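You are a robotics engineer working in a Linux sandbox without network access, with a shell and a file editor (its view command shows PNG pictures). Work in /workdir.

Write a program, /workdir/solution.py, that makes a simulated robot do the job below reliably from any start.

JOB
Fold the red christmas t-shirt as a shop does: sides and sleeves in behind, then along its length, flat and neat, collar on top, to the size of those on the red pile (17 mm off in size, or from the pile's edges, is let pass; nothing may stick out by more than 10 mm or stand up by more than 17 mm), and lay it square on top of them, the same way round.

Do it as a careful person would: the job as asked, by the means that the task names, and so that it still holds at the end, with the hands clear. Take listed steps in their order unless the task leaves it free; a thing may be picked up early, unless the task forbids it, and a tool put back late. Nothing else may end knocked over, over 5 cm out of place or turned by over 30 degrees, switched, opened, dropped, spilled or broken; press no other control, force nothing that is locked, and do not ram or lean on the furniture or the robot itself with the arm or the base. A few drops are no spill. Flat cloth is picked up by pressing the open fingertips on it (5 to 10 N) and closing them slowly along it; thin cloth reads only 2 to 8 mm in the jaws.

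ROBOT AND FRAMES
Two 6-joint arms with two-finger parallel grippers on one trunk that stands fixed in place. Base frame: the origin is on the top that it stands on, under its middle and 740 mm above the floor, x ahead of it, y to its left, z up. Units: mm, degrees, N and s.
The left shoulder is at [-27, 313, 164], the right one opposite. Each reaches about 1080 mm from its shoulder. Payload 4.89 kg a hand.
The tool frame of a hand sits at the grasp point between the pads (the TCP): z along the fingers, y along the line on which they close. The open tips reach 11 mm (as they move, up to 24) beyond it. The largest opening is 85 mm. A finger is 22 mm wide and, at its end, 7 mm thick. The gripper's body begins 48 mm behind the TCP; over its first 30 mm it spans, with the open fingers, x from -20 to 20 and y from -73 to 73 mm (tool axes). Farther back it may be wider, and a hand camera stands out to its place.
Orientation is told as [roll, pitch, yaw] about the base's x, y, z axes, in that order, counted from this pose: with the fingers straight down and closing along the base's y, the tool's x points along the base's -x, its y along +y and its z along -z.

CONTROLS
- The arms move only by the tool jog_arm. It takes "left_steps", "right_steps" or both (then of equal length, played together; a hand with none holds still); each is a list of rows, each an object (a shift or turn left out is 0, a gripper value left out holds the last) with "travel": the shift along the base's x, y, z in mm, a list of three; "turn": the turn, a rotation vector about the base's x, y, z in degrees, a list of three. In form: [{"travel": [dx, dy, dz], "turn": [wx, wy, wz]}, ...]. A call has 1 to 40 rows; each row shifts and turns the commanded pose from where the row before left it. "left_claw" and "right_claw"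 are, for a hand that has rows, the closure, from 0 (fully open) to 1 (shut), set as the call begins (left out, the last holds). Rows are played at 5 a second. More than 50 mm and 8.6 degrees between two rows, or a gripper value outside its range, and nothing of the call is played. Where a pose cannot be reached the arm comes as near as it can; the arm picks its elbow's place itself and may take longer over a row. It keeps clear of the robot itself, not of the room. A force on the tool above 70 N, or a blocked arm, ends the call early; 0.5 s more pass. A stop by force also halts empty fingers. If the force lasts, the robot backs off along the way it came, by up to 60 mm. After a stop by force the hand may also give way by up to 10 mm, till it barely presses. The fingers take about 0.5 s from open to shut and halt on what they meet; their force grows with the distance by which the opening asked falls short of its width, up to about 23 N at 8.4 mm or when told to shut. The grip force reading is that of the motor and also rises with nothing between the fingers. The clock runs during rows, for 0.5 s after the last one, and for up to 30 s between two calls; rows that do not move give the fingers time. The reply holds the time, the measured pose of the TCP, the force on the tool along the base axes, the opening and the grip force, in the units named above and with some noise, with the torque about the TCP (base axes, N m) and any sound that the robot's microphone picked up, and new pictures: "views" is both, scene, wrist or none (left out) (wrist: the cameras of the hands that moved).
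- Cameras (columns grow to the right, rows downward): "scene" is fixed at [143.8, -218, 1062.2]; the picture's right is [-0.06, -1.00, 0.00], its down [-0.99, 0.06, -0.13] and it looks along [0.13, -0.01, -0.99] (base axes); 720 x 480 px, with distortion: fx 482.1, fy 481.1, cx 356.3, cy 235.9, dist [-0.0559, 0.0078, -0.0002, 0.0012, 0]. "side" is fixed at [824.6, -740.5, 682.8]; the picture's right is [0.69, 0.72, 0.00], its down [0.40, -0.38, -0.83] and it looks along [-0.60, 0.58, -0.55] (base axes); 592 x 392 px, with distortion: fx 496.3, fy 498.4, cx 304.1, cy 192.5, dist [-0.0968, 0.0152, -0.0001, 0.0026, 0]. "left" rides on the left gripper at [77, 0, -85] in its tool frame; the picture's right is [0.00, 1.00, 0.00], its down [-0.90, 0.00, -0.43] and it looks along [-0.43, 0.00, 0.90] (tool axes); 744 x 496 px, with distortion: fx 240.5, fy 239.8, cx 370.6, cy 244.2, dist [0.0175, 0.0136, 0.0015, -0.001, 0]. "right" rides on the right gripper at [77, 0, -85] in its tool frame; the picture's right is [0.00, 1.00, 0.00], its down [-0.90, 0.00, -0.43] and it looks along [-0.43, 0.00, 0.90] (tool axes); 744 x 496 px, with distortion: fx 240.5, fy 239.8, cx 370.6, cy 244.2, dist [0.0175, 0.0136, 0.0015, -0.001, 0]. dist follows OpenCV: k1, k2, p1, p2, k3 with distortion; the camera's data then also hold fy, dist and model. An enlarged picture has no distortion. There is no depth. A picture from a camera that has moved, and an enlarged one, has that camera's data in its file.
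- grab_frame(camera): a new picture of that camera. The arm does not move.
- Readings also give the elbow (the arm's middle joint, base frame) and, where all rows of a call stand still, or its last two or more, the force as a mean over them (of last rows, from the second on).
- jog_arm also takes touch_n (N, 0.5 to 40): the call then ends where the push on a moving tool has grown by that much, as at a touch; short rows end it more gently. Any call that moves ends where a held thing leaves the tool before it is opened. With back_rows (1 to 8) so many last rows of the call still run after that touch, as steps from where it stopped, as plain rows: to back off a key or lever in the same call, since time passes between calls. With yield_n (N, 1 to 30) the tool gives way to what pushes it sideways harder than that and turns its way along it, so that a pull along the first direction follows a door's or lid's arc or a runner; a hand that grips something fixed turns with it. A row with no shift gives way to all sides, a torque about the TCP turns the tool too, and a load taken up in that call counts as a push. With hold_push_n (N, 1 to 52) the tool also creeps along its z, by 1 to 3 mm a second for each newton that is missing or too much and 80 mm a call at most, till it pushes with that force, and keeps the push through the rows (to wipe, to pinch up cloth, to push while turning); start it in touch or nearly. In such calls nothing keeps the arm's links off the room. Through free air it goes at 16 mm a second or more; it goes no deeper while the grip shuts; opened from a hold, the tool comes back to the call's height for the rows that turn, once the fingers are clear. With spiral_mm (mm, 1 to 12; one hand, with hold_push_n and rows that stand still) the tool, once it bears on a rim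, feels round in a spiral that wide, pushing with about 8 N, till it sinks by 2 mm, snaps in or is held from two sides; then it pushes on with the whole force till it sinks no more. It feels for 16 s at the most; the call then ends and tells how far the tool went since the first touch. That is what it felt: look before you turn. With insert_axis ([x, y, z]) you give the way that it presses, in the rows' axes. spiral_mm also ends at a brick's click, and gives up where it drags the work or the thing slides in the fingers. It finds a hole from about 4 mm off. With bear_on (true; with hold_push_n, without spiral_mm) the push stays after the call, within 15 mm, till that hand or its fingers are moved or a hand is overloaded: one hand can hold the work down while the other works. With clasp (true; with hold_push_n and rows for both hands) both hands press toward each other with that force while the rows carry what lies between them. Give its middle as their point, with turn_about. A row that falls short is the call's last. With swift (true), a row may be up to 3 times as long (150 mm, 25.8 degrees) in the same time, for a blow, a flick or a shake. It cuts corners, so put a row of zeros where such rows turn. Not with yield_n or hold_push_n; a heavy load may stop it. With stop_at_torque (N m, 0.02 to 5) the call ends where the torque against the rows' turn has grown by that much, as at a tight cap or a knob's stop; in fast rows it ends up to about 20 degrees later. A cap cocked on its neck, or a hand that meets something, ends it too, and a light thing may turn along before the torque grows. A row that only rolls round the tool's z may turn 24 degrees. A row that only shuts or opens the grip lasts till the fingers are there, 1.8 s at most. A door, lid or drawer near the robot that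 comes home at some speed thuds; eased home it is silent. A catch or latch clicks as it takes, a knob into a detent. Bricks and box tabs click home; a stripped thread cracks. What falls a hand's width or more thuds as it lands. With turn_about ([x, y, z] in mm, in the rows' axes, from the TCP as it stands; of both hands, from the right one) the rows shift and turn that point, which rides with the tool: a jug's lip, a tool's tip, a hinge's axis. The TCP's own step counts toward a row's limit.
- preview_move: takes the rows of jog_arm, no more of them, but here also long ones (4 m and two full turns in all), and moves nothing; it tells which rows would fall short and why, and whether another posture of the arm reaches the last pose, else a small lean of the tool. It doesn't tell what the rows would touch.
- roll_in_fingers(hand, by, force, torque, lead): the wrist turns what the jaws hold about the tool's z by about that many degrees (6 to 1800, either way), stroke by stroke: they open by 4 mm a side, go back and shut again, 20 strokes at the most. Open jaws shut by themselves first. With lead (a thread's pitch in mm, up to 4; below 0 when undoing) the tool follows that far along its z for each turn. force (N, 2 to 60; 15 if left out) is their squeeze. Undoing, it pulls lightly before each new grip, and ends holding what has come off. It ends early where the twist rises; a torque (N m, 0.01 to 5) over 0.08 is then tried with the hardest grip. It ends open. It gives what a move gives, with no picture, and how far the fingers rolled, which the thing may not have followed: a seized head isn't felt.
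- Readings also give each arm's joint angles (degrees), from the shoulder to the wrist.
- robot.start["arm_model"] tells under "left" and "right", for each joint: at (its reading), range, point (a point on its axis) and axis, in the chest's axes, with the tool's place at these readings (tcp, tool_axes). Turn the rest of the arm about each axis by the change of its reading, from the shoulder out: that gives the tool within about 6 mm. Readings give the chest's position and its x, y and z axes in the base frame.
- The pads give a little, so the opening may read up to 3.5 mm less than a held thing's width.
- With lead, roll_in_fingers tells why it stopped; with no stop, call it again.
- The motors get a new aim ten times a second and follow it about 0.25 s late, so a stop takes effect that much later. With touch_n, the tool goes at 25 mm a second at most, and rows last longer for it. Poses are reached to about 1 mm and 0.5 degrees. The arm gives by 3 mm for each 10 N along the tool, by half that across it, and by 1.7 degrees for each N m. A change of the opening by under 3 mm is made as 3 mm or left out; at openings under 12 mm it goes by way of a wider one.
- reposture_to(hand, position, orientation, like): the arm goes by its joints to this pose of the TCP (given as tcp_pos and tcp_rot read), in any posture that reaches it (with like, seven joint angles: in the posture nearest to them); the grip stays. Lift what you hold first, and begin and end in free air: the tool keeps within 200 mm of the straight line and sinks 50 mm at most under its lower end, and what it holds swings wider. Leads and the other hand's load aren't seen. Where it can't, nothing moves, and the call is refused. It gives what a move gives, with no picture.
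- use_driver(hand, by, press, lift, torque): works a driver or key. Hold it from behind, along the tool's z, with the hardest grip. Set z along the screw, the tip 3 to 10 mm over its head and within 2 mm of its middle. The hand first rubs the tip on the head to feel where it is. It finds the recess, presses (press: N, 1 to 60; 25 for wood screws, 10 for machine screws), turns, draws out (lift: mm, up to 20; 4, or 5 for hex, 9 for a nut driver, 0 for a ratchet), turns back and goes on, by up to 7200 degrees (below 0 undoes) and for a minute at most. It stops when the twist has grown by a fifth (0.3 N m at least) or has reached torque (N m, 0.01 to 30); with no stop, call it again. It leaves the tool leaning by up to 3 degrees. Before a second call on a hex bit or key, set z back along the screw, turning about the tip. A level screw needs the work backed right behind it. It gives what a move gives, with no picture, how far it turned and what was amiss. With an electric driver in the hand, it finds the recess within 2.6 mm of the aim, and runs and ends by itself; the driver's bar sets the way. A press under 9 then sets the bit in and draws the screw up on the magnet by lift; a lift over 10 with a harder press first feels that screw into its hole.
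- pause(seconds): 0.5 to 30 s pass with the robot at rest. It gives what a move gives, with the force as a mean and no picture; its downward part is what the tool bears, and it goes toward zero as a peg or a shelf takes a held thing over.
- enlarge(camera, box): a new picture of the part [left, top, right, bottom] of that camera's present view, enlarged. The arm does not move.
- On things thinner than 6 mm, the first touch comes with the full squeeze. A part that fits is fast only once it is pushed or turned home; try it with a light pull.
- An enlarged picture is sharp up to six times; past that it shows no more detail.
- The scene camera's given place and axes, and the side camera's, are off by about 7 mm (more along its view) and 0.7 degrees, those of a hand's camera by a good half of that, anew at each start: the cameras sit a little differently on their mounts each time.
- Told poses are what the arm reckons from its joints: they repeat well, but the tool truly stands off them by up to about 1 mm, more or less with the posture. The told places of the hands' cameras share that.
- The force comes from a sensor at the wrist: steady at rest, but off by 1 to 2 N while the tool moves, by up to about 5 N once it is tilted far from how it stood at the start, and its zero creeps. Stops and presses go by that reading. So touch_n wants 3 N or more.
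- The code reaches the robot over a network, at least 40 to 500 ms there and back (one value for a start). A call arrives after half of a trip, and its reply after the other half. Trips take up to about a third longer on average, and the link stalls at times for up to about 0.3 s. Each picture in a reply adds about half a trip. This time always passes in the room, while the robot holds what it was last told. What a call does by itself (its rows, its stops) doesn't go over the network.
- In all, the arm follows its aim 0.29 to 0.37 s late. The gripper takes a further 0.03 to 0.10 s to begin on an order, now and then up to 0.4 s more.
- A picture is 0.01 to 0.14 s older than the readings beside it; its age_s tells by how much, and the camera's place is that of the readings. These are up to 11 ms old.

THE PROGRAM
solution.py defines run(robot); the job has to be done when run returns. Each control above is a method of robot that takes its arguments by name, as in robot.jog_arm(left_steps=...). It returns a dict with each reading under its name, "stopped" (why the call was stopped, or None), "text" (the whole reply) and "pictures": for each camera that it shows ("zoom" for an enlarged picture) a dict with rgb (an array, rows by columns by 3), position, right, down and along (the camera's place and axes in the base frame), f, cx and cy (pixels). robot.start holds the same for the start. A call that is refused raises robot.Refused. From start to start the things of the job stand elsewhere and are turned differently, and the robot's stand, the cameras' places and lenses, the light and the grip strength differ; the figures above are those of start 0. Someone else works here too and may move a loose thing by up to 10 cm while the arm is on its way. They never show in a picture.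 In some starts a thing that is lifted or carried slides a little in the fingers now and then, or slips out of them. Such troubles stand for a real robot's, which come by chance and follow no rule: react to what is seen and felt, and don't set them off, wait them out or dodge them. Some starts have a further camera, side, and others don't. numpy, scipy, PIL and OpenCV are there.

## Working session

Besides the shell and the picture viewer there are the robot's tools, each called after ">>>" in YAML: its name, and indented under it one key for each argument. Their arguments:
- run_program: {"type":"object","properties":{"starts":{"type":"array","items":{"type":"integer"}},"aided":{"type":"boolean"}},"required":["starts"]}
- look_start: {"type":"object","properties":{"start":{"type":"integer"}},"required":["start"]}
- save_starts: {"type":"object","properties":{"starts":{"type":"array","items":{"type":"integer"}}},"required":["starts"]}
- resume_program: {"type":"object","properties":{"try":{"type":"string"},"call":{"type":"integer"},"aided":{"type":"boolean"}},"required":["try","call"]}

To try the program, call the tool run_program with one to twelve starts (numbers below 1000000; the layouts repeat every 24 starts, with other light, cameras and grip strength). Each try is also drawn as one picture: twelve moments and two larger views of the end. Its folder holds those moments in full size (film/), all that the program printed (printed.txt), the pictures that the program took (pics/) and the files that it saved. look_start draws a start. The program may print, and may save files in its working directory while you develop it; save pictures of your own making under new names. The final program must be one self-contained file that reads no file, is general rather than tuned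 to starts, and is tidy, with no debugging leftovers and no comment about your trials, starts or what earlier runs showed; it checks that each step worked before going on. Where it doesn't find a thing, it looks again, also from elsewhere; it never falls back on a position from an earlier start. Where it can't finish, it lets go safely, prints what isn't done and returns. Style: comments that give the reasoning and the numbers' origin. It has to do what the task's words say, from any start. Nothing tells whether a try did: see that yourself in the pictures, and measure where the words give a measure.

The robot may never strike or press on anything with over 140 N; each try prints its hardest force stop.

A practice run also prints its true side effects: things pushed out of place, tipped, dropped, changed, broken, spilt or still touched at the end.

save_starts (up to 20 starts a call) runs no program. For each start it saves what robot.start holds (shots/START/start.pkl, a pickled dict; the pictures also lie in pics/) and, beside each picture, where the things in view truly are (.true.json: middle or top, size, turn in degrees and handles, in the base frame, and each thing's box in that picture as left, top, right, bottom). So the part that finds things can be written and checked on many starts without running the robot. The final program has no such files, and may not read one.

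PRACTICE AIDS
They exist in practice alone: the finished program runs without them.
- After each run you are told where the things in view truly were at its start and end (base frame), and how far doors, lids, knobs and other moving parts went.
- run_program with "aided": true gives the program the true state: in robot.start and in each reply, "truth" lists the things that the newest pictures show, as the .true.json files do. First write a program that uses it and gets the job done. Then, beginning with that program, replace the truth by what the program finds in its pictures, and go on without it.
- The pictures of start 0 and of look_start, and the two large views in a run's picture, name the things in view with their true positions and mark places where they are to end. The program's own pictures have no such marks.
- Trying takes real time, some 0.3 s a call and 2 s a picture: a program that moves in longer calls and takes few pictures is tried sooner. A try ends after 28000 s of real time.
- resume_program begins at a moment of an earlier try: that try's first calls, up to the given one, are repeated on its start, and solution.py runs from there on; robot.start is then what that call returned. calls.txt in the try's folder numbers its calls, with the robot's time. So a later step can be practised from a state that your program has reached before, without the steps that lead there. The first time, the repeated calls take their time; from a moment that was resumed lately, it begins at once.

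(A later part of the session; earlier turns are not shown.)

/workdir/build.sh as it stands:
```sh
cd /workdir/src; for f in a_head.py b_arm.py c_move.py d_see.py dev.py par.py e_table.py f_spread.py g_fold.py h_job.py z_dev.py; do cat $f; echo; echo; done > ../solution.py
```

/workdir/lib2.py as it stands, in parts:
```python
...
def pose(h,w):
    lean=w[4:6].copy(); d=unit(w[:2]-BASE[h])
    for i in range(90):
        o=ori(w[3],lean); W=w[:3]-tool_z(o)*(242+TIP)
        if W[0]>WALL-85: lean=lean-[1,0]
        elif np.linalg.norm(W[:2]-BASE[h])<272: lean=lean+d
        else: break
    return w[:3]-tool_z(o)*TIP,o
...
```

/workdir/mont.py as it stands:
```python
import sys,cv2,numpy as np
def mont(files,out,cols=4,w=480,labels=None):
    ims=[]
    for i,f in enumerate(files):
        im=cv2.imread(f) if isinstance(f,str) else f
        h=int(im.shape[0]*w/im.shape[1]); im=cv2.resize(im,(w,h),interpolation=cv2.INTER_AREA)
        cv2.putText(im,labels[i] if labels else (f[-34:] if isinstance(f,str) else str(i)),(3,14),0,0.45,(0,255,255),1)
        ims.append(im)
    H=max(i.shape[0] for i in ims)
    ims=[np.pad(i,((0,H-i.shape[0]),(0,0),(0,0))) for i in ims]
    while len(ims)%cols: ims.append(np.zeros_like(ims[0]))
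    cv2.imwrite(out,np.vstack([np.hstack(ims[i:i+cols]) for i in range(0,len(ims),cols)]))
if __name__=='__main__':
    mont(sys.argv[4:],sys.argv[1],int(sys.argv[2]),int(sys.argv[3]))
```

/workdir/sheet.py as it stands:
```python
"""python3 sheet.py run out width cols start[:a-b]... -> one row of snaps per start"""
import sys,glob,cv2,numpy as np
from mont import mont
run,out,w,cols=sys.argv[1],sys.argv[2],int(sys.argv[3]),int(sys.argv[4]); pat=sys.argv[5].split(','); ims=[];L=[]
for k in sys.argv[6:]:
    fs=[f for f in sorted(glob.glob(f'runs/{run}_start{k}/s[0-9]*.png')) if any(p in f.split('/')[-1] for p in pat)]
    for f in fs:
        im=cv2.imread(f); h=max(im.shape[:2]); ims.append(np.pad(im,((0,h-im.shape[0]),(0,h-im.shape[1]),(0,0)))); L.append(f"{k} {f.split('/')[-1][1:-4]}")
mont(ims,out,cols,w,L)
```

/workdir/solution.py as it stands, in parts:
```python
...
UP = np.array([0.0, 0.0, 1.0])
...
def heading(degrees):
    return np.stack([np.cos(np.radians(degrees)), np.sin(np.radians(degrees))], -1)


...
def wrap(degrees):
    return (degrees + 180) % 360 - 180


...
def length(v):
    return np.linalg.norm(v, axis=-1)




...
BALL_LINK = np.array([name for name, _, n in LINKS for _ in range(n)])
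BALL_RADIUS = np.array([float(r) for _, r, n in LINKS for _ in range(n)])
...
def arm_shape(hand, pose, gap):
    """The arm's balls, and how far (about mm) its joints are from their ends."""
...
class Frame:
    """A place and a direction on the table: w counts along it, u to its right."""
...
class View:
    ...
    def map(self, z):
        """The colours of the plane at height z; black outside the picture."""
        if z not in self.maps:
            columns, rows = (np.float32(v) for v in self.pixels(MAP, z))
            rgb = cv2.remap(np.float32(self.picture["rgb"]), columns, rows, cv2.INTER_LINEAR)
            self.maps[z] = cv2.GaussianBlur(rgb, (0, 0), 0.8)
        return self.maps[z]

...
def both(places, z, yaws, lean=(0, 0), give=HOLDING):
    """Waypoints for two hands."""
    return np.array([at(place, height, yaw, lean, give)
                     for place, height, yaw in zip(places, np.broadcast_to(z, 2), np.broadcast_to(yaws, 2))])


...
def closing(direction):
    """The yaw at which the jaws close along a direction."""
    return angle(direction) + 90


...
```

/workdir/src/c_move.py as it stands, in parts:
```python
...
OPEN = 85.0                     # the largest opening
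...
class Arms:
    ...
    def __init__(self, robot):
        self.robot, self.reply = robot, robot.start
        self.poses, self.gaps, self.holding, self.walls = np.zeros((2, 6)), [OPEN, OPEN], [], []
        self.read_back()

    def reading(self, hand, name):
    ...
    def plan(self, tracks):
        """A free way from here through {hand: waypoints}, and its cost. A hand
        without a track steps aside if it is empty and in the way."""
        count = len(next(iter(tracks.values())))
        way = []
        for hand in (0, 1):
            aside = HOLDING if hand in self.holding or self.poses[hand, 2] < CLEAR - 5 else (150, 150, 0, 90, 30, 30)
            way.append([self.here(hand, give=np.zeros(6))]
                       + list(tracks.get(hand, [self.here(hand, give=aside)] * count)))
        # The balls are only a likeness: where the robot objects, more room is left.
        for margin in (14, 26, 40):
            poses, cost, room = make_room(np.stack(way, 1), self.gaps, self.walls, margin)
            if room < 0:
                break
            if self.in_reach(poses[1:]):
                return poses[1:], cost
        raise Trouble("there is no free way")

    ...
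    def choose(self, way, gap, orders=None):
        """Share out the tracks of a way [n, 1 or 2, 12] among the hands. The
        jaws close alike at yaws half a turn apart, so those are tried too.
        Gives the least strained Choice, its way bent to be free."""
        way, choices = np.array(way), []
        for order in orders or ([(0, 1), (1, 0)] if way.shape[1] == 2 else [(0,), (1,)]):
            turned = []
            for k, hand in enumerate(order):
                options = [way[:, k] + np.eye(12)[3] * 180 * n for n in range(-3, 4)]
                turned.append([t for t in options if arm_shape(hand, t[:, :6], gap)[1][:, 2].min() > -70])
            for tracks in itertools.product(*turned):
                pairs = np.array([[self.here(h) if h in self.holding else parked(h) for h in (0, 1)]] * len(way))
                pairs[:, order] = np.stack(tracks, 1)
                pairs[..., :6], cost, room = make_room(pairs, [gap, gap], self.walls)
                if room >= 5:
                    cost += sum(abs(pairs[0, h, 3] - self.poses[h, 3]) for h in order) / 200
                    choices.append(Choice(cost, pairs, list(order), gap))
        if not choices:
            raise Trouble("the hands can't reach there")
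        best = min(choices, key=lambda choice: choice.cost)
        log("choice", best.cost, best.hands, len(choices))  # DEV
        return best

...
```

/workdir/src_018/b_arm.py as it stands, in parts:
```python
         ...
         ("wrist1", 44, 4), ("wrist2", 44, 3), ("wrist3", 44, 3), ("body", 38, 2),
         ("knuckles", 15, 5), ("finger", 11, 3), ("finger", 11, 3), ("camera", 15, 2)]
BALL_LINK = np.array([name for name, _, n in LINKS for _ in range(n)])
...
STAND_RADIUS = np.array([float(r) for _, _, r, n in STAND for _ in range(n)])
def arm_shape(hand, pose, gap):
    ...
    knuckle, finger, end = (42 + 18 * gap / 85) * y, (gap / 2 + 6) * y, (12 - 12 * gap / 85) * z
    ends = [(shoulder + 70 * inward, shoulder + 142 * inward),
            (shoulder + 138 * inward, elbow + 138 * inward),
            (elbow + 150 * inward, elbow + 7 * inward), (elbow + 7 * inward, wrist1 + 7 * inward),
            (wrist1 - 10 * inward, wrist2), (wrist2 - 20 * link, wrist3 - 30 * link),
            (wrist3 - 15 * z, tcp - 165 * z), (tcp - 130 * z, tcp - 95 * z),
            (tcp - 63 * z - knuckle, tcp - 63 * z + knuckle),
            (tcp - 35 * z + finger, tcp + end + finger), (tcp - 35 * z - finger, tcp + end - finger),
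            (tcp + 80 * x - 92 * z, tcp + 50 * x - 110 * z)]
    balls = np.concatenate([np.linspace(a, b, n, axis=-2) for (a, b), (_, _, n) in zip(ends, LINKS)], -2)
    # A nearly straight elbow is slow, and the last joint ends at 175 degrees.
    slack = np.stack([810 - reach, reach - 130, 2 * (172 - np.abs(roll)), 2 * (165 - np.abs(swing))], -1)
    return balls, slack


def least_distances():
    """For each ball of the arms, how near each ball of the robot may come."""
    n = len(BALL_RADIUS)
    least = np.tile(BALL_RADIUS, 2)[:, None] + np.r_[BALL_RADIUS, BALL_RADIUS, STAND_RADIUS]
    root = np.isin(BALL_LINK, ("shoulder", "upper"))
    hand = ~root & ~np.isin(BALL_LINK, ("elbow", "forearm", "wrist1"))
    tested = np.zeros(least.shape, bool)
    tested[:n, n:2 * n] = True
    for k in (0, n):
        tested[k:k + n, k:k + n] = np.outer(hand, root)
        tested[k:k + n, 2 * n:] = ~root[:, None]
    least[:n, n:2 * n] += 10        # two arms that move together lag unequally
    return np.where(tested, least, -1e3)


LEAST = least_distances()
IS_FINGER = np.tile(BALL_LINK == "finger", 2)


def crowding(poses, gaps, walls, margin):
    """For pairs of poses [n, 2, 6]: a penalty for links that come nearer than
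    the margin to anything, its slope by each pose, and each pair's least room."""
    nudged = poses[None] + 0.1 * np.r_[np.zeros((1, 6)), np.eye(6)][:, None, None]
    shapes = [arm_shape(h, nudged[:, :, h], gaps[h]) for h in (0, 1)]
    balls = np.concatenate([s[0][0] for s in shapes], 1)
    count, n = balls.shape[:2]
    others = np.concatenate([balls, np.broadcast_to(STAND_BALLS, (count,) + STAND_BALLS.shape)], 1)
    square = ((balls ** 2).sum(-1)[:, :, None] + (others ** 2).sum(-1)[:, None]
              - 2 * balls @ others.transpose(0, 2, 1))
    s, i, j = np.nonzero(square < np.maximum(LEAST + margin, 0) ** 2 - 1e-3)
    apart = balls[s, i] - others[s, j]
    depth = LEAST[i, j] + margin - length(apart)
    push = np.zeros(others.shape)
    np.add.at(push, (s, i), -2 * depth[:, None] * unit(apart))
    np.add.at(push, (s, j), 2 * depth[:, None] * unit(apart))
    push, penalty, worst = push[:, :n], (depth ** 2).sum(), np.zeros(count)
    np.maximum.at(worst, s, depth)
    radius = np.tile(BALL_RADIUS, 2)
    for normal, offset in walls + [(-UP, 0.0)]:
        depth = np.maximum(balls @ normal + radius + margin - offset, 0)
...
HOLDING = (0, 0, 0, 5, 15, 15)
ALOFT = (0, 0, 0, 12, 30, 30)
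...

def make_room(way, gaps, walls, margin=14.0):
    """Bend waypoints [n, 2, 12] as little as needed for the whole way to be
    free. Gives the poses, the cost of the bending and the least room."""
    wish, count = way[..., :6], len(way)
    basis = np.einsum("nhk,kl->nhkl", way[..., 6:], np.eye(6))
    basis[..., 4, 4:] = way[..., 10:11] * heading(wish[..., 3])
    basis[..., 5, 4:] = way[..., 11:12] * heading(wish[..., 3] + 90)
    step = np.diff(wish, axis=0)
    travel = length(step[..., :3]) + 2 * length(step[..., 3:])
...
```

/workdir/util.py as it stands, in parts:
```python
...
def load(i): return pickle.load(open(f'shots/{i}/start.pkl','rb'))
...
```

View /workdir/v/m.png

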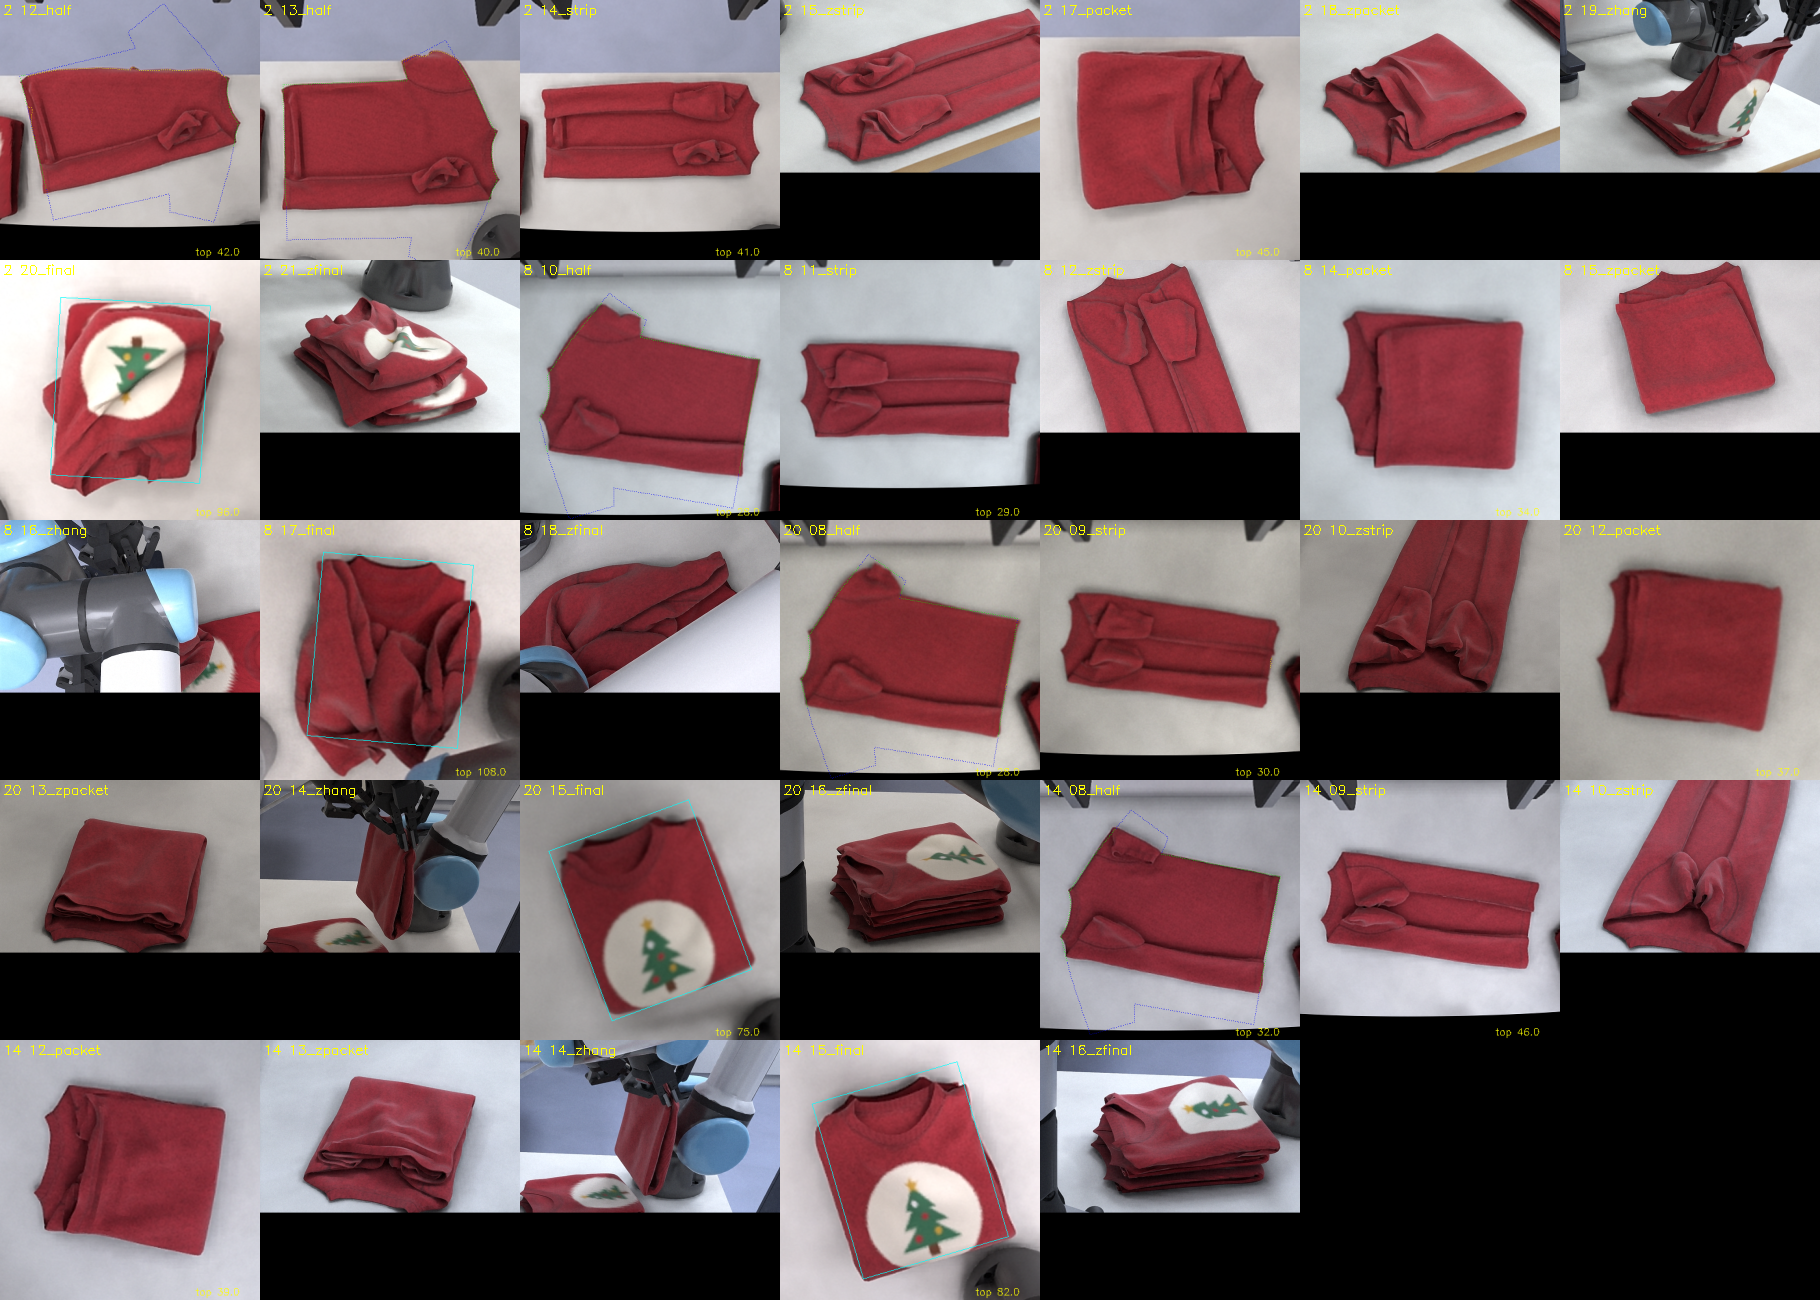

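```bash
cd /workdir; for k in 2 8 20 14; do echo == $k; grep -vE "^(    T|snap|   shirt/look|TRUTH|choice)" runs/019_start$k/log.txt | sed -n '/^packet/,$p' | cut -c1-170 | head -8; done; grep -hE "^(outline|side|half|slide|strip)" runs/019_start{2,8,9,20,14}/log.txt | cut -c1-175; cat > t14.py <<'E'
import numpy as np
src=open('solution.py').read(); exec(src.split('import os, time')[0])
def worst(poses,gaps=(30,30)):
    b=[arm_shape(h,np.array(poses[h],float),gaps[h])[0] for h in (0,1)]
    d=length(b[0][:,None]-b[1][None])-BALL_RADIUS[:,None]-BALL_RADIUS[None]
    i,j=np.unravel_index(d.argmin(),d.shape); print(round(d.min()),BALL_LINK[i],BALL_LINK[j])
worst([[210,-322,5,-74,13,-6],[142,25,3,-74,-10,1]])
worst([[312,-367,3,-4,-5,2],[303,-439,260,-91,23,6]])
E
python3 t14.py; grep -vE "^(    T|snap|   shirt/look|TRUTH)" runs/019_start4/log.txt | grep -B14 -m1 "^TROUBLE" | head -10 | cut -c1-200
```

```text
== 2
packet [206.9, 242.8] [[3, 223], [7, 218]] [101, 102, 100, 100, 101, 101] [97, 101, 98, 95, 88, 87]
   pinch/press 342.3 | [419,-284,3,1,10,1] F[-2,0,3] 54.7/1 | [244,-283,4,1,14,1] F[0,0,2] 54.4/0
   pinch/press 343.2 | [419,-284,2,1,10,1] F[-2,0,4] 54.7/1 | [244,-283,2,1,14,1] F[-1,0,4] 54.4/1
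   pinch/press 344.1 | [419,-284,1,1,10,1] F[-2,1,6] 55.1/2 | [244,-283,1,1,14,1] F[-1,0,6] 54.7/0
   lay_on_pile/pinch 345.9 | [419,-284,4,1,10,1] F[-2,-1,4] 3.2/22 | [244,-283,4,1,14,1] F[1,-1,7] 7.2/12
   lay_on_pile/follow 351.7 | [400,257,257,87,8,-2] F[-1,-1,-1] 2.9/21 | [394,77,257,87,3,2] F[0,0,0] 4.7/22
   lay_on_pile/follow 355.6 | [203,269,49,87,18,-9] F[1,-1,4] 2.9/22 | [198,89,49,87,0,0] F[3,0,5] 5.0/22
   lay_on_pile/release 357.6 | [203,269,49,87,18,-9] F[-2,0,1] 29.9/0 | [198,89,49,87,0,0] F[0,0,1] 29.9/0
== 8
packet [200.6, 235] [[1, 207], [0, 233]] [93, 94, 94, 95, 95, 99] [99, 96, 98, 99, 100, 100]
   pinch/press 297.7 | [435,294,4,-4,14,-2] F[0,0,3] 54.4/0 | [265,279,1,-4,1,0] F[-1,-1,7] 54.4/2
   pinch/press 298.6 | [435,294,3,-4,14,-2] F[-1,0,4] 54.4/1 | [265,279,1,-4,1,0] F[-1,-1,6] 54.4/1
   pinch/press 299.7 | [435,294,2,-4,14,-2] F[-1,0,4] 54.4/0 | [265,279,1,-4,1,0] F[-1,-1,8] 54.7/2
   pinch/press 300.6 | [435,294,1,-4,14,-2] F[0,0,7] 54.7/0 | [265,279,1,-4,1,0] F[0,-1,8] 54.4/2
   lay_on_pile/pinch 302.3 | [435,294,4,-4,14,-2] F[0,-1,10] 5.4/6 | [265,279,4,-4,1,0] F[1,1,10] 4.4/8
   lay_on_pile/follow 309.3 | [41,-110,260,86,-5,29] F[0,0,0] 5.1/4 | [1,-281,260,85,-8,29] F[0,-2,0] 1.7/35
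   lay_on_pile/follow 313.9 | [237,-128,52,85,-13,19] F[-2,-1,3] 6.1/7 | [197,-298,52,85,25,26] F[-3,-1,3] 1.7/35
== 20
packet [191.8, 229.4] [[4, 211], [2, 221]] [95, 93, 92, 95, 95, 96] [94, 96, 95, 94, 95, 96]
   pinch/press 256.7 | [469,272,2,-8,8,-1] F[-1,0,1] 54.5/0 | [309,284,2,-8,-7,1] F[0,-1,5] 54.8/1
   pinch/press 257.6 | [469,272,1,-8,8,-1] F[-1,0,4] 54.5/1 | [309,284,1,-8,-7,1] F[0,0,6] 54.8/1
   pinch/press 258.5 | [469,272,-1,-8,8,-1] F[-1,1,4] 54.8/1 | [309,284,1,-8,-7,1] F[0,0,6] 54.8/2
   pinch/press 259.4 | [469,272,-1,-8,8,-1] F[-2,1,6] 54.8/2 | [309,284,1,-8,-7,1] F[0,-1,6] 54.8/2
   lay_on_pile/pinch 261.1 | [469,272,2,-8,8,-1] F[0,1,11] 8.4/18 | [309,284,4,-8,-7,1] F[0,0,8] 6.8/11
   lay_on_pile/follow 268.7 | [125,-187,250,102,16,10] F[-1,1,-1] 6.4/14 | [173,-345,250,110,41,21] F[0,2,0] 6.4/9
   lay_on_pile/follow 272.7 | [306,-120,46,110,5,3] F[-6,-1,10] 7.2/15 | [354,-278,46,110,10,6] F[-6,-1,13] 8.0/13
== 14
packet [193.6, 232.7] [[2, 215], [3, 216]] [96, 96, 95, 93, 91, 95] [96, 95, 94, 95, 97, 96]
   pinch/press 298.1 | [477,261,2,-10,7,-1] F[-1,1,3] 54.0/1 | [317,287,2,-10,-7,1] F[-1,1,5] 54.4/0
   pinch/press 299.4 | [477,261,1,-10,7,-1] F[-1,1,4] 54.4/1 | [317,287,1,-10,-7,1] F[-1,1,6] 54.7/1
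   pinch/press 300.6 | [477,261,0,-10,7,-1] F[-2,1,6] 54.7/2 | [317,287,1,-10,-7,1] F[-1,1,7] 54.7/2
   lay_on_pile/pinch 302.7 | [477,261,3,-10,7,-1] F[2,2,7] 8.5/9 | [317,287,4,-10,-7,1] F[-2,0,9] 6.8/23
   lay_on_pile/follow 311.5 | [108,-226,253,101,25,30] F[0,-2,-1] 7.2/5 | [155,-386,253,110,43,42] F[-1,2,0] 5.6/20
   lay_on_pile/follow 317.1 | [293,-171,49,106,9,9] F[-3,-1,4] 8.8/10 | [339,-331,49,106,14,13] F[-7,-2,12] 6.5/22
   lay_on_pile/release 319.5 | [293,-171,49,106,9,9] F[0,0,0] 30.1/0 | [339,-331,49,106,14,13] F[0,0,1] 29.5/0
outline [159, 201.2]
side 1 85.2 [148, 178] [0, 0] [277.1, 51.7] -74.9
half [16, -4.1] -1.95 [99, 100, 101, 102, 101, 100, 99, 98, 95, 93, 93, 92, 89]
slide 1 [63.5, 120.2] [81.1, 73.3]
half [-2.9, 0.5] 1.2 [97, 98, 99, 99, 98, 97, 98, 98, 95, 95, 96, 93, 91]
outline [158.5, 203.3]
side -1 84.8 [147.5, 178] [102.7, 95.1] [344.9, 41.7] -89.7
strip [198.5, 447.7] [89, 91, 93, 95, 96, 97, 98, 98, 98, 97, 97, 96, 94] [93, 95, 96, 97, 98, 98, 99, 98, 97, 97, 98, 99, 99] (-0, 430.0) (0.58, 431.1)
outline [165.3, 201.9]
side -1 92.0 [154.3, 178] [0, 0] [313.1, -74.5] 80.2
half [-1.5, 2.6] -0.22 [91, 93, 96, 97, 98, 98, 100, 102, 102, 103, 105, 107, 107]
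outline [158.2, 205]
side 1 84.8 [147.2, 178] [29.1, -20.3] [343.4, -82.5] 83.4
strip [192, 446.1] [0, 95, 95, 93, 92, 89, 87, 90, 90, 92, 93, 96, 95] [78, 82, 85, 88, 90, 92, 93, 94, 94, 96, 96, 96, 95] (21, 421.6) (2.1, 445.0)
outline [158.8, 199.5]
side -1 85.6 [147.8, 178] [0, 0] [310.2, -108.7] 81.2
half [1.9, 2.7] 0.27 [68, 73, 76, 77, 78, 80, 80, 80, 80, 80, 80, 79, 78]
slide -1 [16.1, 20] [55.3, 60]
half [-4, 1.7] -0.34 [71, 78, 81, 81, 82, 83, 84, 84, 83, 81, 80, 78, 75]
outline [157.9, 203.3]
side 1 101.6 [146.9, 178] [43.1, 5.5] [340.8, -116.9] 88.1
strip [205.4, 436.7] [83, 90, 93, 96, 97, 99, 101, 101, 102, 102, 103, 102, 101] [97, 99, 99, 99, 99, 99, 98, 95, 93, 93, 103, 90, 84] (-0, 424.4) (5.4, 420.6)
outline [159.5, 194.5]
side -1 91.2 [148.5, 178] [0, 0] [327, -75.7] 80.0
half [-3.6, 1.7] 0.62 [98, 97, 97, 98, 100, 100, 100, 100, 98, 98, 99, 99, 98]
outline [157.9, 200.3]
side 1 83.9 [146.9, 178] [13.1, -33.6] [343.3, -80.1] 81.4
strip [195.9, 439.9] [89, 88, 87, 89, 92, 91, 91, 91, 92, 95, 97, 98, 96] [94, 94, 95, 97, 98, 98, 97, 97, 97, 96, 97, 98, 95] (3.4, 425.2) (-0, 437.3)
outline [161.7, 194.4]
side -1 91.8 [150.7, 178] [0, 0] [319, -105] 79.0
half [-1.9, 3.1] 0.69 [92, 93, 93, 94, 93, 92, 91, 91, 90, 89, 88, 87, 89]
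outline [158.7, 198.8]
side 1 92.7 [147.7, 178] [22.9, -28] [343.3, -112.6] 82.1
strip [192.7, 437.9] [92, 93, 95, 96, 96, 96, 95, 95, 95, 95, 95, 95, 96] [89, 90, 92, 93, 93, 93, 93, 94, 93, 94, 96, 96, 95] (-0, 423.2) (0.53, 421.4)
24 wrist2 forearm
24 wrist3 finger
   pinch/press 148.5 | [380,462,260,0,0,0] F[0,0,0] 25.5/0 | [298,-109,0,-82,0,0] F[-1,-1,18] 41.1/3
   pinch/press 149.5 | [380,462,260,0,0,0] F[0,0,0] 25.5/0 | [298,-109,3,-82,0,0] F[0,0,12] 41.1/2
   pinch/press 150.5 | [380,462,260,0,0,0] F[0,0,0] 25.5/0 | [298,-109,5,-82,0,0] F[-1,0,8] 40.8/1
   lay_by_tail/pinch 151.7 | [380,462,260,0,0,0] F[0,0,0] 25.5/0 | [298,-109,6,-82,0,0] F[0,0,1] 2.3/42
   spread/lay_by_tail 158.2 | [380,462,260,0,0,0] F[0,0,0] 25.5/0 | [304,-438,260,-90,14,1] F[0,0,-1] 2.3/43
   lay_by_tail/look 162.3 | [376,-98,280,0,15,0] F[0,0,0] 85.3/0 | [304,-438,260,-90,14,1] F[0,0,-1] 2.3/43
tail [312.1, -360.2] [-0.07, -1]
choice 0.06 [0] 2
   pinch/press 166.6 | [312,-367,0,-4,-5,2] F[1,0,16] 33.5/4 | [303,-439,260,-91,23,6] F[-1,-1,-17] 2.3/43
   pinch/press 167.6 | [312,-367,3,-4,-5,2] F[1,0,14] 33.3/4 | [303,-439,260,-91,23,6] F[-1,0,-16] 2.3/43
```

```bash
cd /workdir; python3 sheet.py 019 v/m.png 200 10 shirt,tail 0 1 4 7 9 13 19 23
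```

```text
(no output)
```

View /workdir/v/m.png

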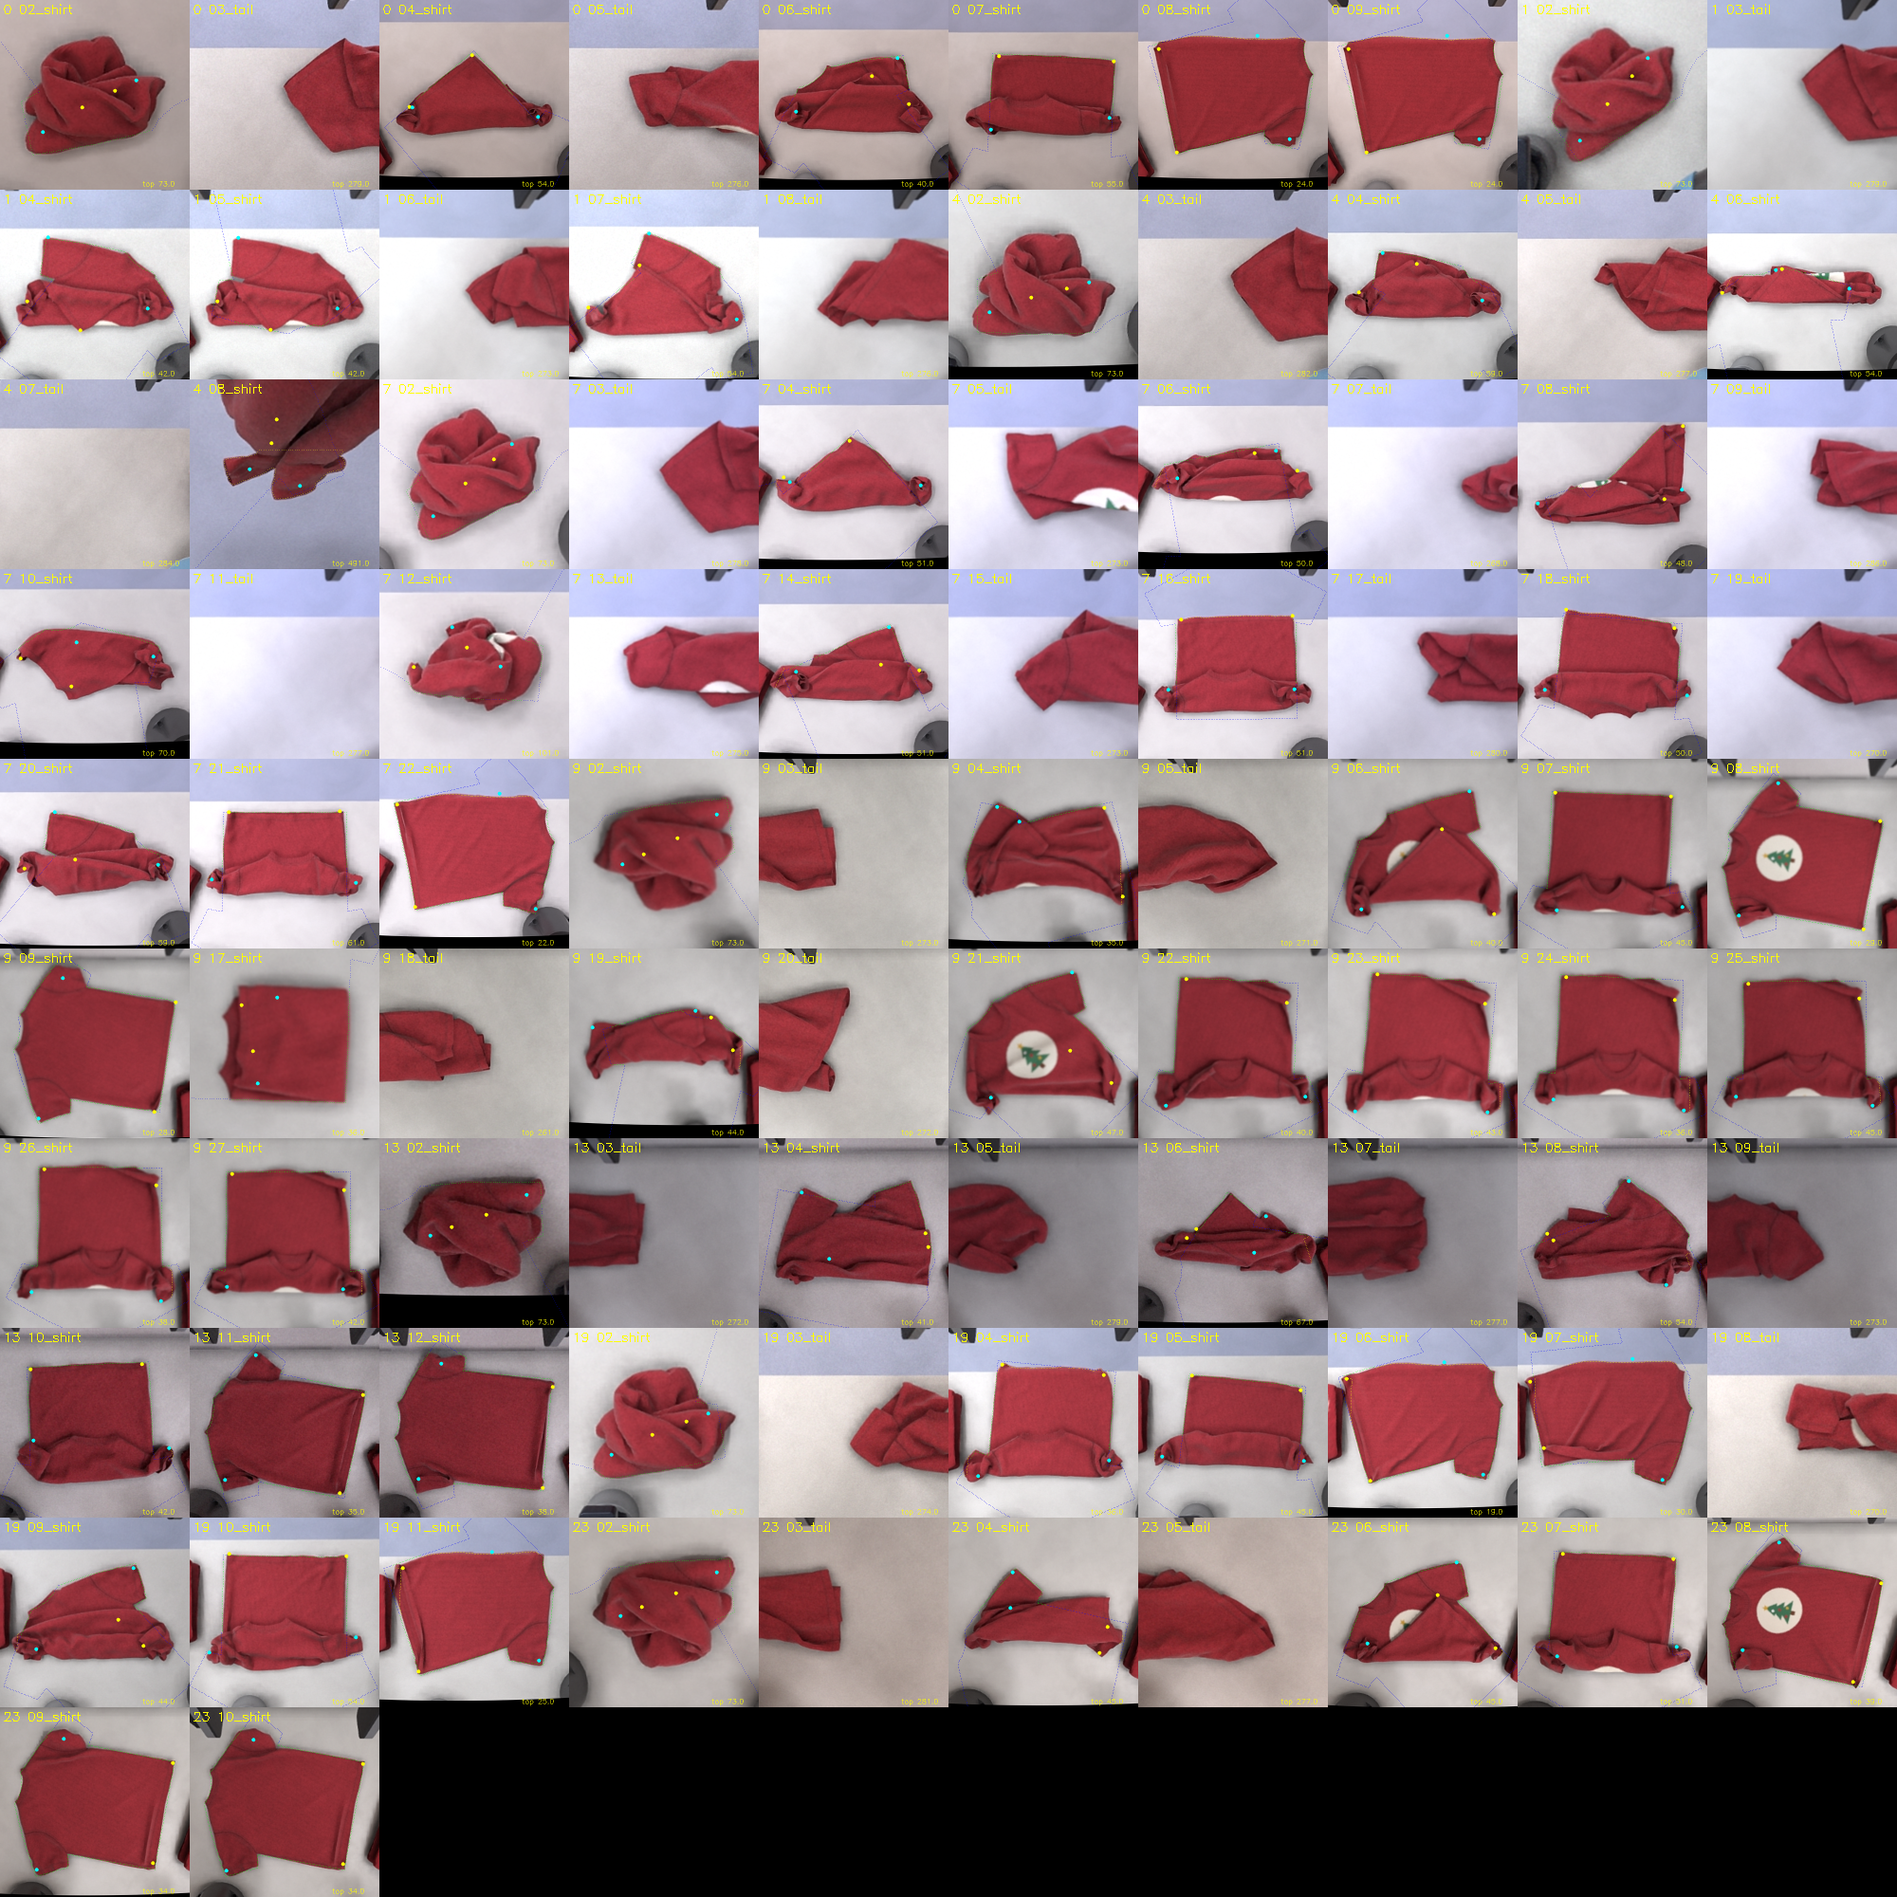

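```bash
cd /workdir; cat piles.json 2>/dev/null; grep -h "^real" runs/019*/log.txt | tr '\n' ' '; echo; for k in 3 10 12 15 17 22; do python3 - <<E
import json,glob
for f in glob.glob('shots/$k/pics/*.true.json'):
    t=[(q['centre'],q.get('yaw',q.get('turn'))) for q in json.load(open(f))['things'] if 'folded' in q['name']]
    if t: print($k,t); break
E
done; grep -hE "^(span|spread|laid)" runs/01[49]*/log.txt | awk '/^span/{s=$2} /^laid/{l=1} /^spread/{if(l) print s,$2,$3,$4,$5,$6; l=0}' | sort -n | tr -d '[],' | sed 's/True/1/g;s/False/0/g' | tr '\n' ';'
```

```text
real 899.3 21.1 real 852.4 15.1 real 1539.7 35.1 real 1380.6 22.9 real 1294.5 25.6 real 1706.0 31.3 real 1281.6 23.0 real 1104.0 22.2 real 1033.3 19.1 real 2326.6 31.3 real 1431.3 26.0 real 2309.5 42.2 
339.9 0.22 0 0 1 0;371.4 0.17 0 0 0 0;377.6 0.27 0 1 1 1;390.2 0.3 0 1 0 1;396.9 0.35 1 1 0 1;407.0 0.24 1 0 1 0;408.6 0.3 1 1 1 0;409.3 0.23 0 1 1 0;413.2 0.19 0 0 0 0;419.6 0.43 1 1 1 1;425.4 0.42 1 1 1 1;428.6 0.18 0 0 0 0;428.8 0.34 1 0 0 1;429.8 0.31 1 0 0 1;430.0 0.25 1 0 0 0;431.4 0.29 1 1 0 0;432.1 0.52 1 1 1 1;432.2 0.46 1 1 1 1;438.2 0.45 0 1 1 1;442.6 0.45 0 1 1 1;446.2 0.37 1 1 1 1;446.3 0.31 1 1 0 0;449.1 0.2 0 0 0 0;449.7 0.42 1 1 1 1;450.4 0.44 0 1 1 1;450.6 0.29 0 0 1 1;450.7 0.54 1 1 1 1;450.9 0.4 0 1 1 1;453.3 0.42 0 1 1 1;455.4 0.38 1 1 1 1;456.3 0.47 1 1 1 1;456.9 0.32 0 0 1 1;457.3 0.43 1 1 1 1;457.7 0.15 0 0 0 0;459.1 0.21 0 0 0 0;459.3 0.32 1 0 1 1;460.0 0.46 1 1 1 1;462.6 0.35 0 1 1 1;463.1 0.34 0 1 1 1;463.2 0.21 0 0 0 0;463.4 0.35 1 0 1 1;463.6 0.21 0 0 0 0;463.9 0.34 0 1 1 1;465.2 0.37 1 1 1 1;465.4 0.41 1 0 1 1;466.3 0.34 1 1 1 1;466.5 0.41 0 1 1 1;466.8 0.45 0 1 1 1;467.8 0.26 1 1 0 0;468.9 0.25 1 0 0 1;473.1 0.32 1 0 0 1;473.3 0.22 0 0 0 0;473.8 0.47 1 1 1 1;474.5 0.27 1 0 1 0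;476.8 0.35 1 0 1 1;478.3 0.24 0 1 1 0;481.2 0.51 1 1 1 1;485.0 0.21 0 0 0 0;485.0 0.39 1 1 1 1;485.5 0.33 0 1 1 1;487.5 0.42 1 1 1 1;487.7 0.2 0 0 0 0;494.4 0.41 1 0 1 1;497.3 0.24 1 1 1 0;498.7 0.51 1 1 1 1;499.5 0.38 0 1 1 1;500.0 0.27 1 0 1 1;500.4 0.4 1 0 1 1;501.2 0.39 1 1 1 1;501.7 0.5 1 1 1 1;504.6 0.52 1 1 1 1;506.6 0.17 0 0 0 0;512.6 0.47 0 1 1 1;513.4 0.23 1 0 1 0;514.3 0.23 0 0 0 1;515.6 0.42 0 1 1 1;515.8 0.18 0 0 0 0;515.8 0.43 0 1 1 1;534.3 0.38 1 0 1 1;536.5 0.42 0 1 1 1;538.5 0.2 0 0 0 0;538.6 0.4 0 1 1 1;538.7 0.27 0 1 1 1;
```

```bash
cd /workdir; cat > ed.py <<'E'
def sub(f,a,b,n=1):
    f='src/'+f if not f.endswith('t2.py') else f
    s=open(f).read(); assert s.count(a)>=1,(f,a); open(f,'w').write(s.replace(a,b) if n==0 else s.replace(a,b,n))
def cut(f,a,b,new):
    f='src/'+f; s=open(f).read(); i=s.index(a); j=s.index(b,i) if b else len(s); open(f,'w').write(s[:i]+new+s[j:])
E
cat dbg.py; python3 - <<'E'
from ed import *
b='b_arm.py'
sub(b,'''("finger", 11, 3), ("camera", 15, 2)]''','''("finger", 11, 3), ("camera", 15, 2),
         ("load", 0, 3)]''')
sub(b,'''            (tcp + 80 * x - 92 * z, tcp + 50 * x - 110 * z)]''','''            (tcp + 80 * x - 92 * z, tcp + 50 * x - 110 * z), (pose[..., :3] - 40 * UP, pose[..., :3] - 140 * UP)]''')
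cut(b,'def least_distances','def crowding','''def least_distances(loaded):
    """For each ball of the arms, how near each ball of the robot may come.
    The load is the folded shirt that hangs under a hand."""
    n = len(BALL_RADIUS)
    least = np.tile(BALL_RADIUS, 2)[:, None] + np.r_[BALL_RADIUS, BALL_RADIUS, STAND_RADIUS]
    root, load = np.isin(BALL_LINK, ("shoulder", "upper")), BALL_LINK == "load"
    arm = root | np.isin(BALL_LINK, ("elbow", "forearm"))
    hand = ~arm & ~load & (BALL_LINK != "wrist1")
    tested = np.zeros(least.shape, bool)
    tested[:n, n:2 * n] = np.outer(~load, ~load) | loaded * (np.outer(load, root) | np.outer(root, load))
    for k in (0, n):
        tested[k:k + n, k:k + n] = np.outer(hand | loaded * load, root)
        tested[k:k + n, 2 * n:] = (~root & ~load)[:, None]
    # Two arms that move together lag unequally; the long links sweep widest.
    least[:n, n:2 * n] += 10 + 25 * np.logical_or.outer(*[arm & ~root] * 2)
    least[np.tile(load, 2)] -= 12   # cloth needs none of the margin that the robot keeps
    return np.where(tested, least, -1e3)


LEAST = least_distances(False), least_distances(True)
MAY_TOUCH = np.tile(np.isin(BALL_LINK, ("finger", "load")), 2)


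''')
sub(b,'def crowding(poses, gaps, walls, margin):','def crowding(poses, gaps, walls, loaded, margin):')
sub(b,'np.maximum(LEAST + margin, 0)','np.maximum(LEAST[loaded] + margin, 0)')
sub(b,'LEAST[i, j] + margin','LEAST[loaded][i, j] + margin')
sub(b,'IS_FINGER','MAY_TOUCH')
sub(b,'def make_room(way, gaps, walls, margin=14.0):','def make_room(way, gaps, walls, loaded=False, margin=14.0):')
sub(b,'gaps, walls, margin)','gaps, walls, loaded, margin)',0)
c='c_move.py'
sub(c,'self.gaps, self.walls, margin)','self.gaps, self.walls, self.loaded, margin)')
sub(c,'''[OPEN, OPEN], [], []
''','''[OPEN, OPEN], [], []
        self.loaded = False
''')
sub(c,'[gap, gap], self.walls)','[gap, gap], self.walls, self.loaded)')
sub(c,'''            turned = []
''','''            if len(order) == 2 and (way[:, order[1], 1] - way[:, order[0], 1]).max() > 150:
                continue            # the arms would cross
            turned = []
''')
E
sh build.sh; cat > t15.py <<'E'
"""lay on pile: feasibility per layout"""
import sys,os,numpy as np
os.makedirs('/tmp/f_start0',exist_ok=True); src=open('solution.py').read(); os.chdir('/tmp/f_start0'); exec(src)
PILES={0:(128,219,116),1:(194,184,114),2:(264,175,86),4:(217,195,62),5:(209,-223,-64),6:(308,364,91),7:(218,152,65),8:(145,-207,-95),9:(134,-227,-90),11:(197,-207,-83),13:(176,-175,-72),14:(251,-272,-74),16:(267,-276,-99),18:(90,-170,-90),19:(297,217,88),20:(264,-224,-70),21:(282,212,102),23:(264,-119,-109)}
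for k in map(int,sys.argv[1:]):
    px,py,pa=PILES[k]; pile=Frame((px,py),heading(pa+90.)); hang=180; out=[]
    for order in ((0,1),(1,0)):
      for lean in (0,30):
       for flip in ((0,0),(0,1),(1,0),(1,1)):
        cols=np.array([-1,1])*78; yaw=wrap(closing(pile.axis)+180*np.array(flip))
        way=np.array([both(pile(cols,-112+w),42+z,yaw,(0,-np.sign(py)*lean*f),ALOFT if z>80 else HOLDING) for w,z,f in ((-10,hang+45,1),(-10,hang-5,1),(.25*hang,.8*hang,.8),(.7*hang,.42*hang,.4),(hang+12,12,0))])[:,order]
        poses,cost,room=make_room(way,[0,0],[(np.array([1.0,0,0]),600),(np.array([-1.0,0,0]),205.0)],True)
        out.append((round(cost),round(room),order,lean,poses))
    out.sort(key=lambda o:o[0]); print(k,[o[:4] for o in out[:3]],out[0][4][1].round().astype(int).tolist())
E
OMP_NUM_THREADS=1 python3 t15.py 8 9 18 13 11 5 14 16 20 0 6
```

```text
def explain(poses,gaps,walls):
    out=[]
    names=['L'+n for n in BALL_LINK]+['R'+n for n in BALL_LINK]+['baseL']*3+['baseR']*3+['post']*6+['pole']*18
    for k,p in enumerate(poses):
        sh=[arm_shape(h,p[h],gaps[h]) for h in (0,1)]; b=np.r_[sh[0][0],sh[1][0]]; o=np.r_[b,STAND_BALLS]
        d=length(b[:,None]-o)-LEAST; i,j=np.unravel_index(d.argmin(),d.shape); w=[(d.min(),names[i]+'-'+names[j])]
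        for h in (0,1): w.append((sh[h][1].min(),'LR'[h]+['far','near','roll','swing'][sh[h][1].argmin()]))
        for n,off in walls: e=off-b@n-np.tile(BALL_RADIUS,2); w.append((e.min(),names[e.argmin()]+'-wall'))
        m=min(w); out.append(f"   {k} {np.round(p).astype(int).tolist()} {m[0]:.0f} {m[1]}")
    return '\n'.join(out)
_mr=make_room; HIST=[]
def make_room(way,gaps,walls,*a):
    r=_mr(way,gaps,walls,*a); HIST.append((r,list(gaps),walls)); return r
_ch=Arms.choose
def ch(s,*a,**k):
    HIST.clear(); c=None
    try:
        c=_ch(s,*a,**k); return c
    finally:
        if (c is None or c.cost>P.get('show',999)) and HIST:
            r,g,w=min(HIST,key=lambda h:h[0][1]); print(traceback.extract_stack()[-2].name,[(round(h[0][1]),round(h[0][2])) for h in HIST]); print(explain(r[0],g,w))
Arms.choose=ch
_mv=Arms.move
def mv(s,*a,**k):
    try: _mv(s,*a,**k)
    except Trouble: r,g,w=HIST[-1]; print(explain(r[0],g,w)); raise
Arms.move=mv
8 [(11, 14, (0, 1), 30), (12, 14, (0, 1), 30), (14, 14, (0, 1), 30)] [[30, -119, 217, -94, -1, 41], [17, -274, 217, 85, 24, 49]]
9 [(18, 12, (1, 0), 30), (18, 12, (1, 0), 30), (18, 12, (1, 0), 30)] [[12, -305, 217, 83, 36, 42], [12, -149, 217, 90, -7, 25]]
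18 [(19, 14, (1, 0), 30), (20, 14, (1, 0), 30), (21, 13, (0, 1), 30)] [[-32, -248, 217, -91, 35, 39], [-32, -92, 217, 92, 2, 8]]
13 [(5, 14, (0, 1), 30), (5, 14, (0, 1), 30), (8, 14, (1, 0), 30)] [[36, -139, 217, -72, -3, 31], [84, -287, 217, 108, 12, 51]]
11 [(7, 14, (0, 1), 30), (8, 14, (0, 1), 30), (8, 14, (0, 1), 30)] [[66, -144, 217, -83, -2, 33], [85, -299, 217, 97, 22, 51]]
5 [(9, 12, (0, 1), 30), (9, 12, (0, 1), 30), (10, 11, (1, 0), 30)] [[65, -206, 217, -64, 0, 30], [134, -347, 217, 116, 32, 48]]
14 [(15, 9, (0, 1), 30), (15, 9, (0, 1), 30), (17, 9, (0, 1), 30)] [[112, -231, 217, -74, 1, 30], [155, -381, 217, 108, 36, 45]]
16 [(8, 14, (0, 1), 30), (8, 14, (0, 1), 30), (9, 14, (0, 1), 30)] [[159, -180, 217, 81, -2, 33], [134, -334, 217, 81, 33, 44]]
20 [(5, 14, (0, 1), 30), (5, 14, (0, 1), 30), (6, 14, (1, 0), 30)] [[123, -192, 217, -70, 0, 30], [176, -339, 217, 110, 21, 48]]
0 [(22, 14, (1, 0), 30), (24, 14, (1, 0), 30), (33, 13, (1, 0), 0)] [[203, 343, 217, -64, 23, -45], [272, 202, 217, 116, -3, -52]]
6 [(11, 14, (1, 0), 30), (11, 14, (1, 0), 30), (12, 14, (1, 0), 0)] [[429, 444, 217, -89, 7, -36], [431, 288, 217, 91, 8, -34]]
```

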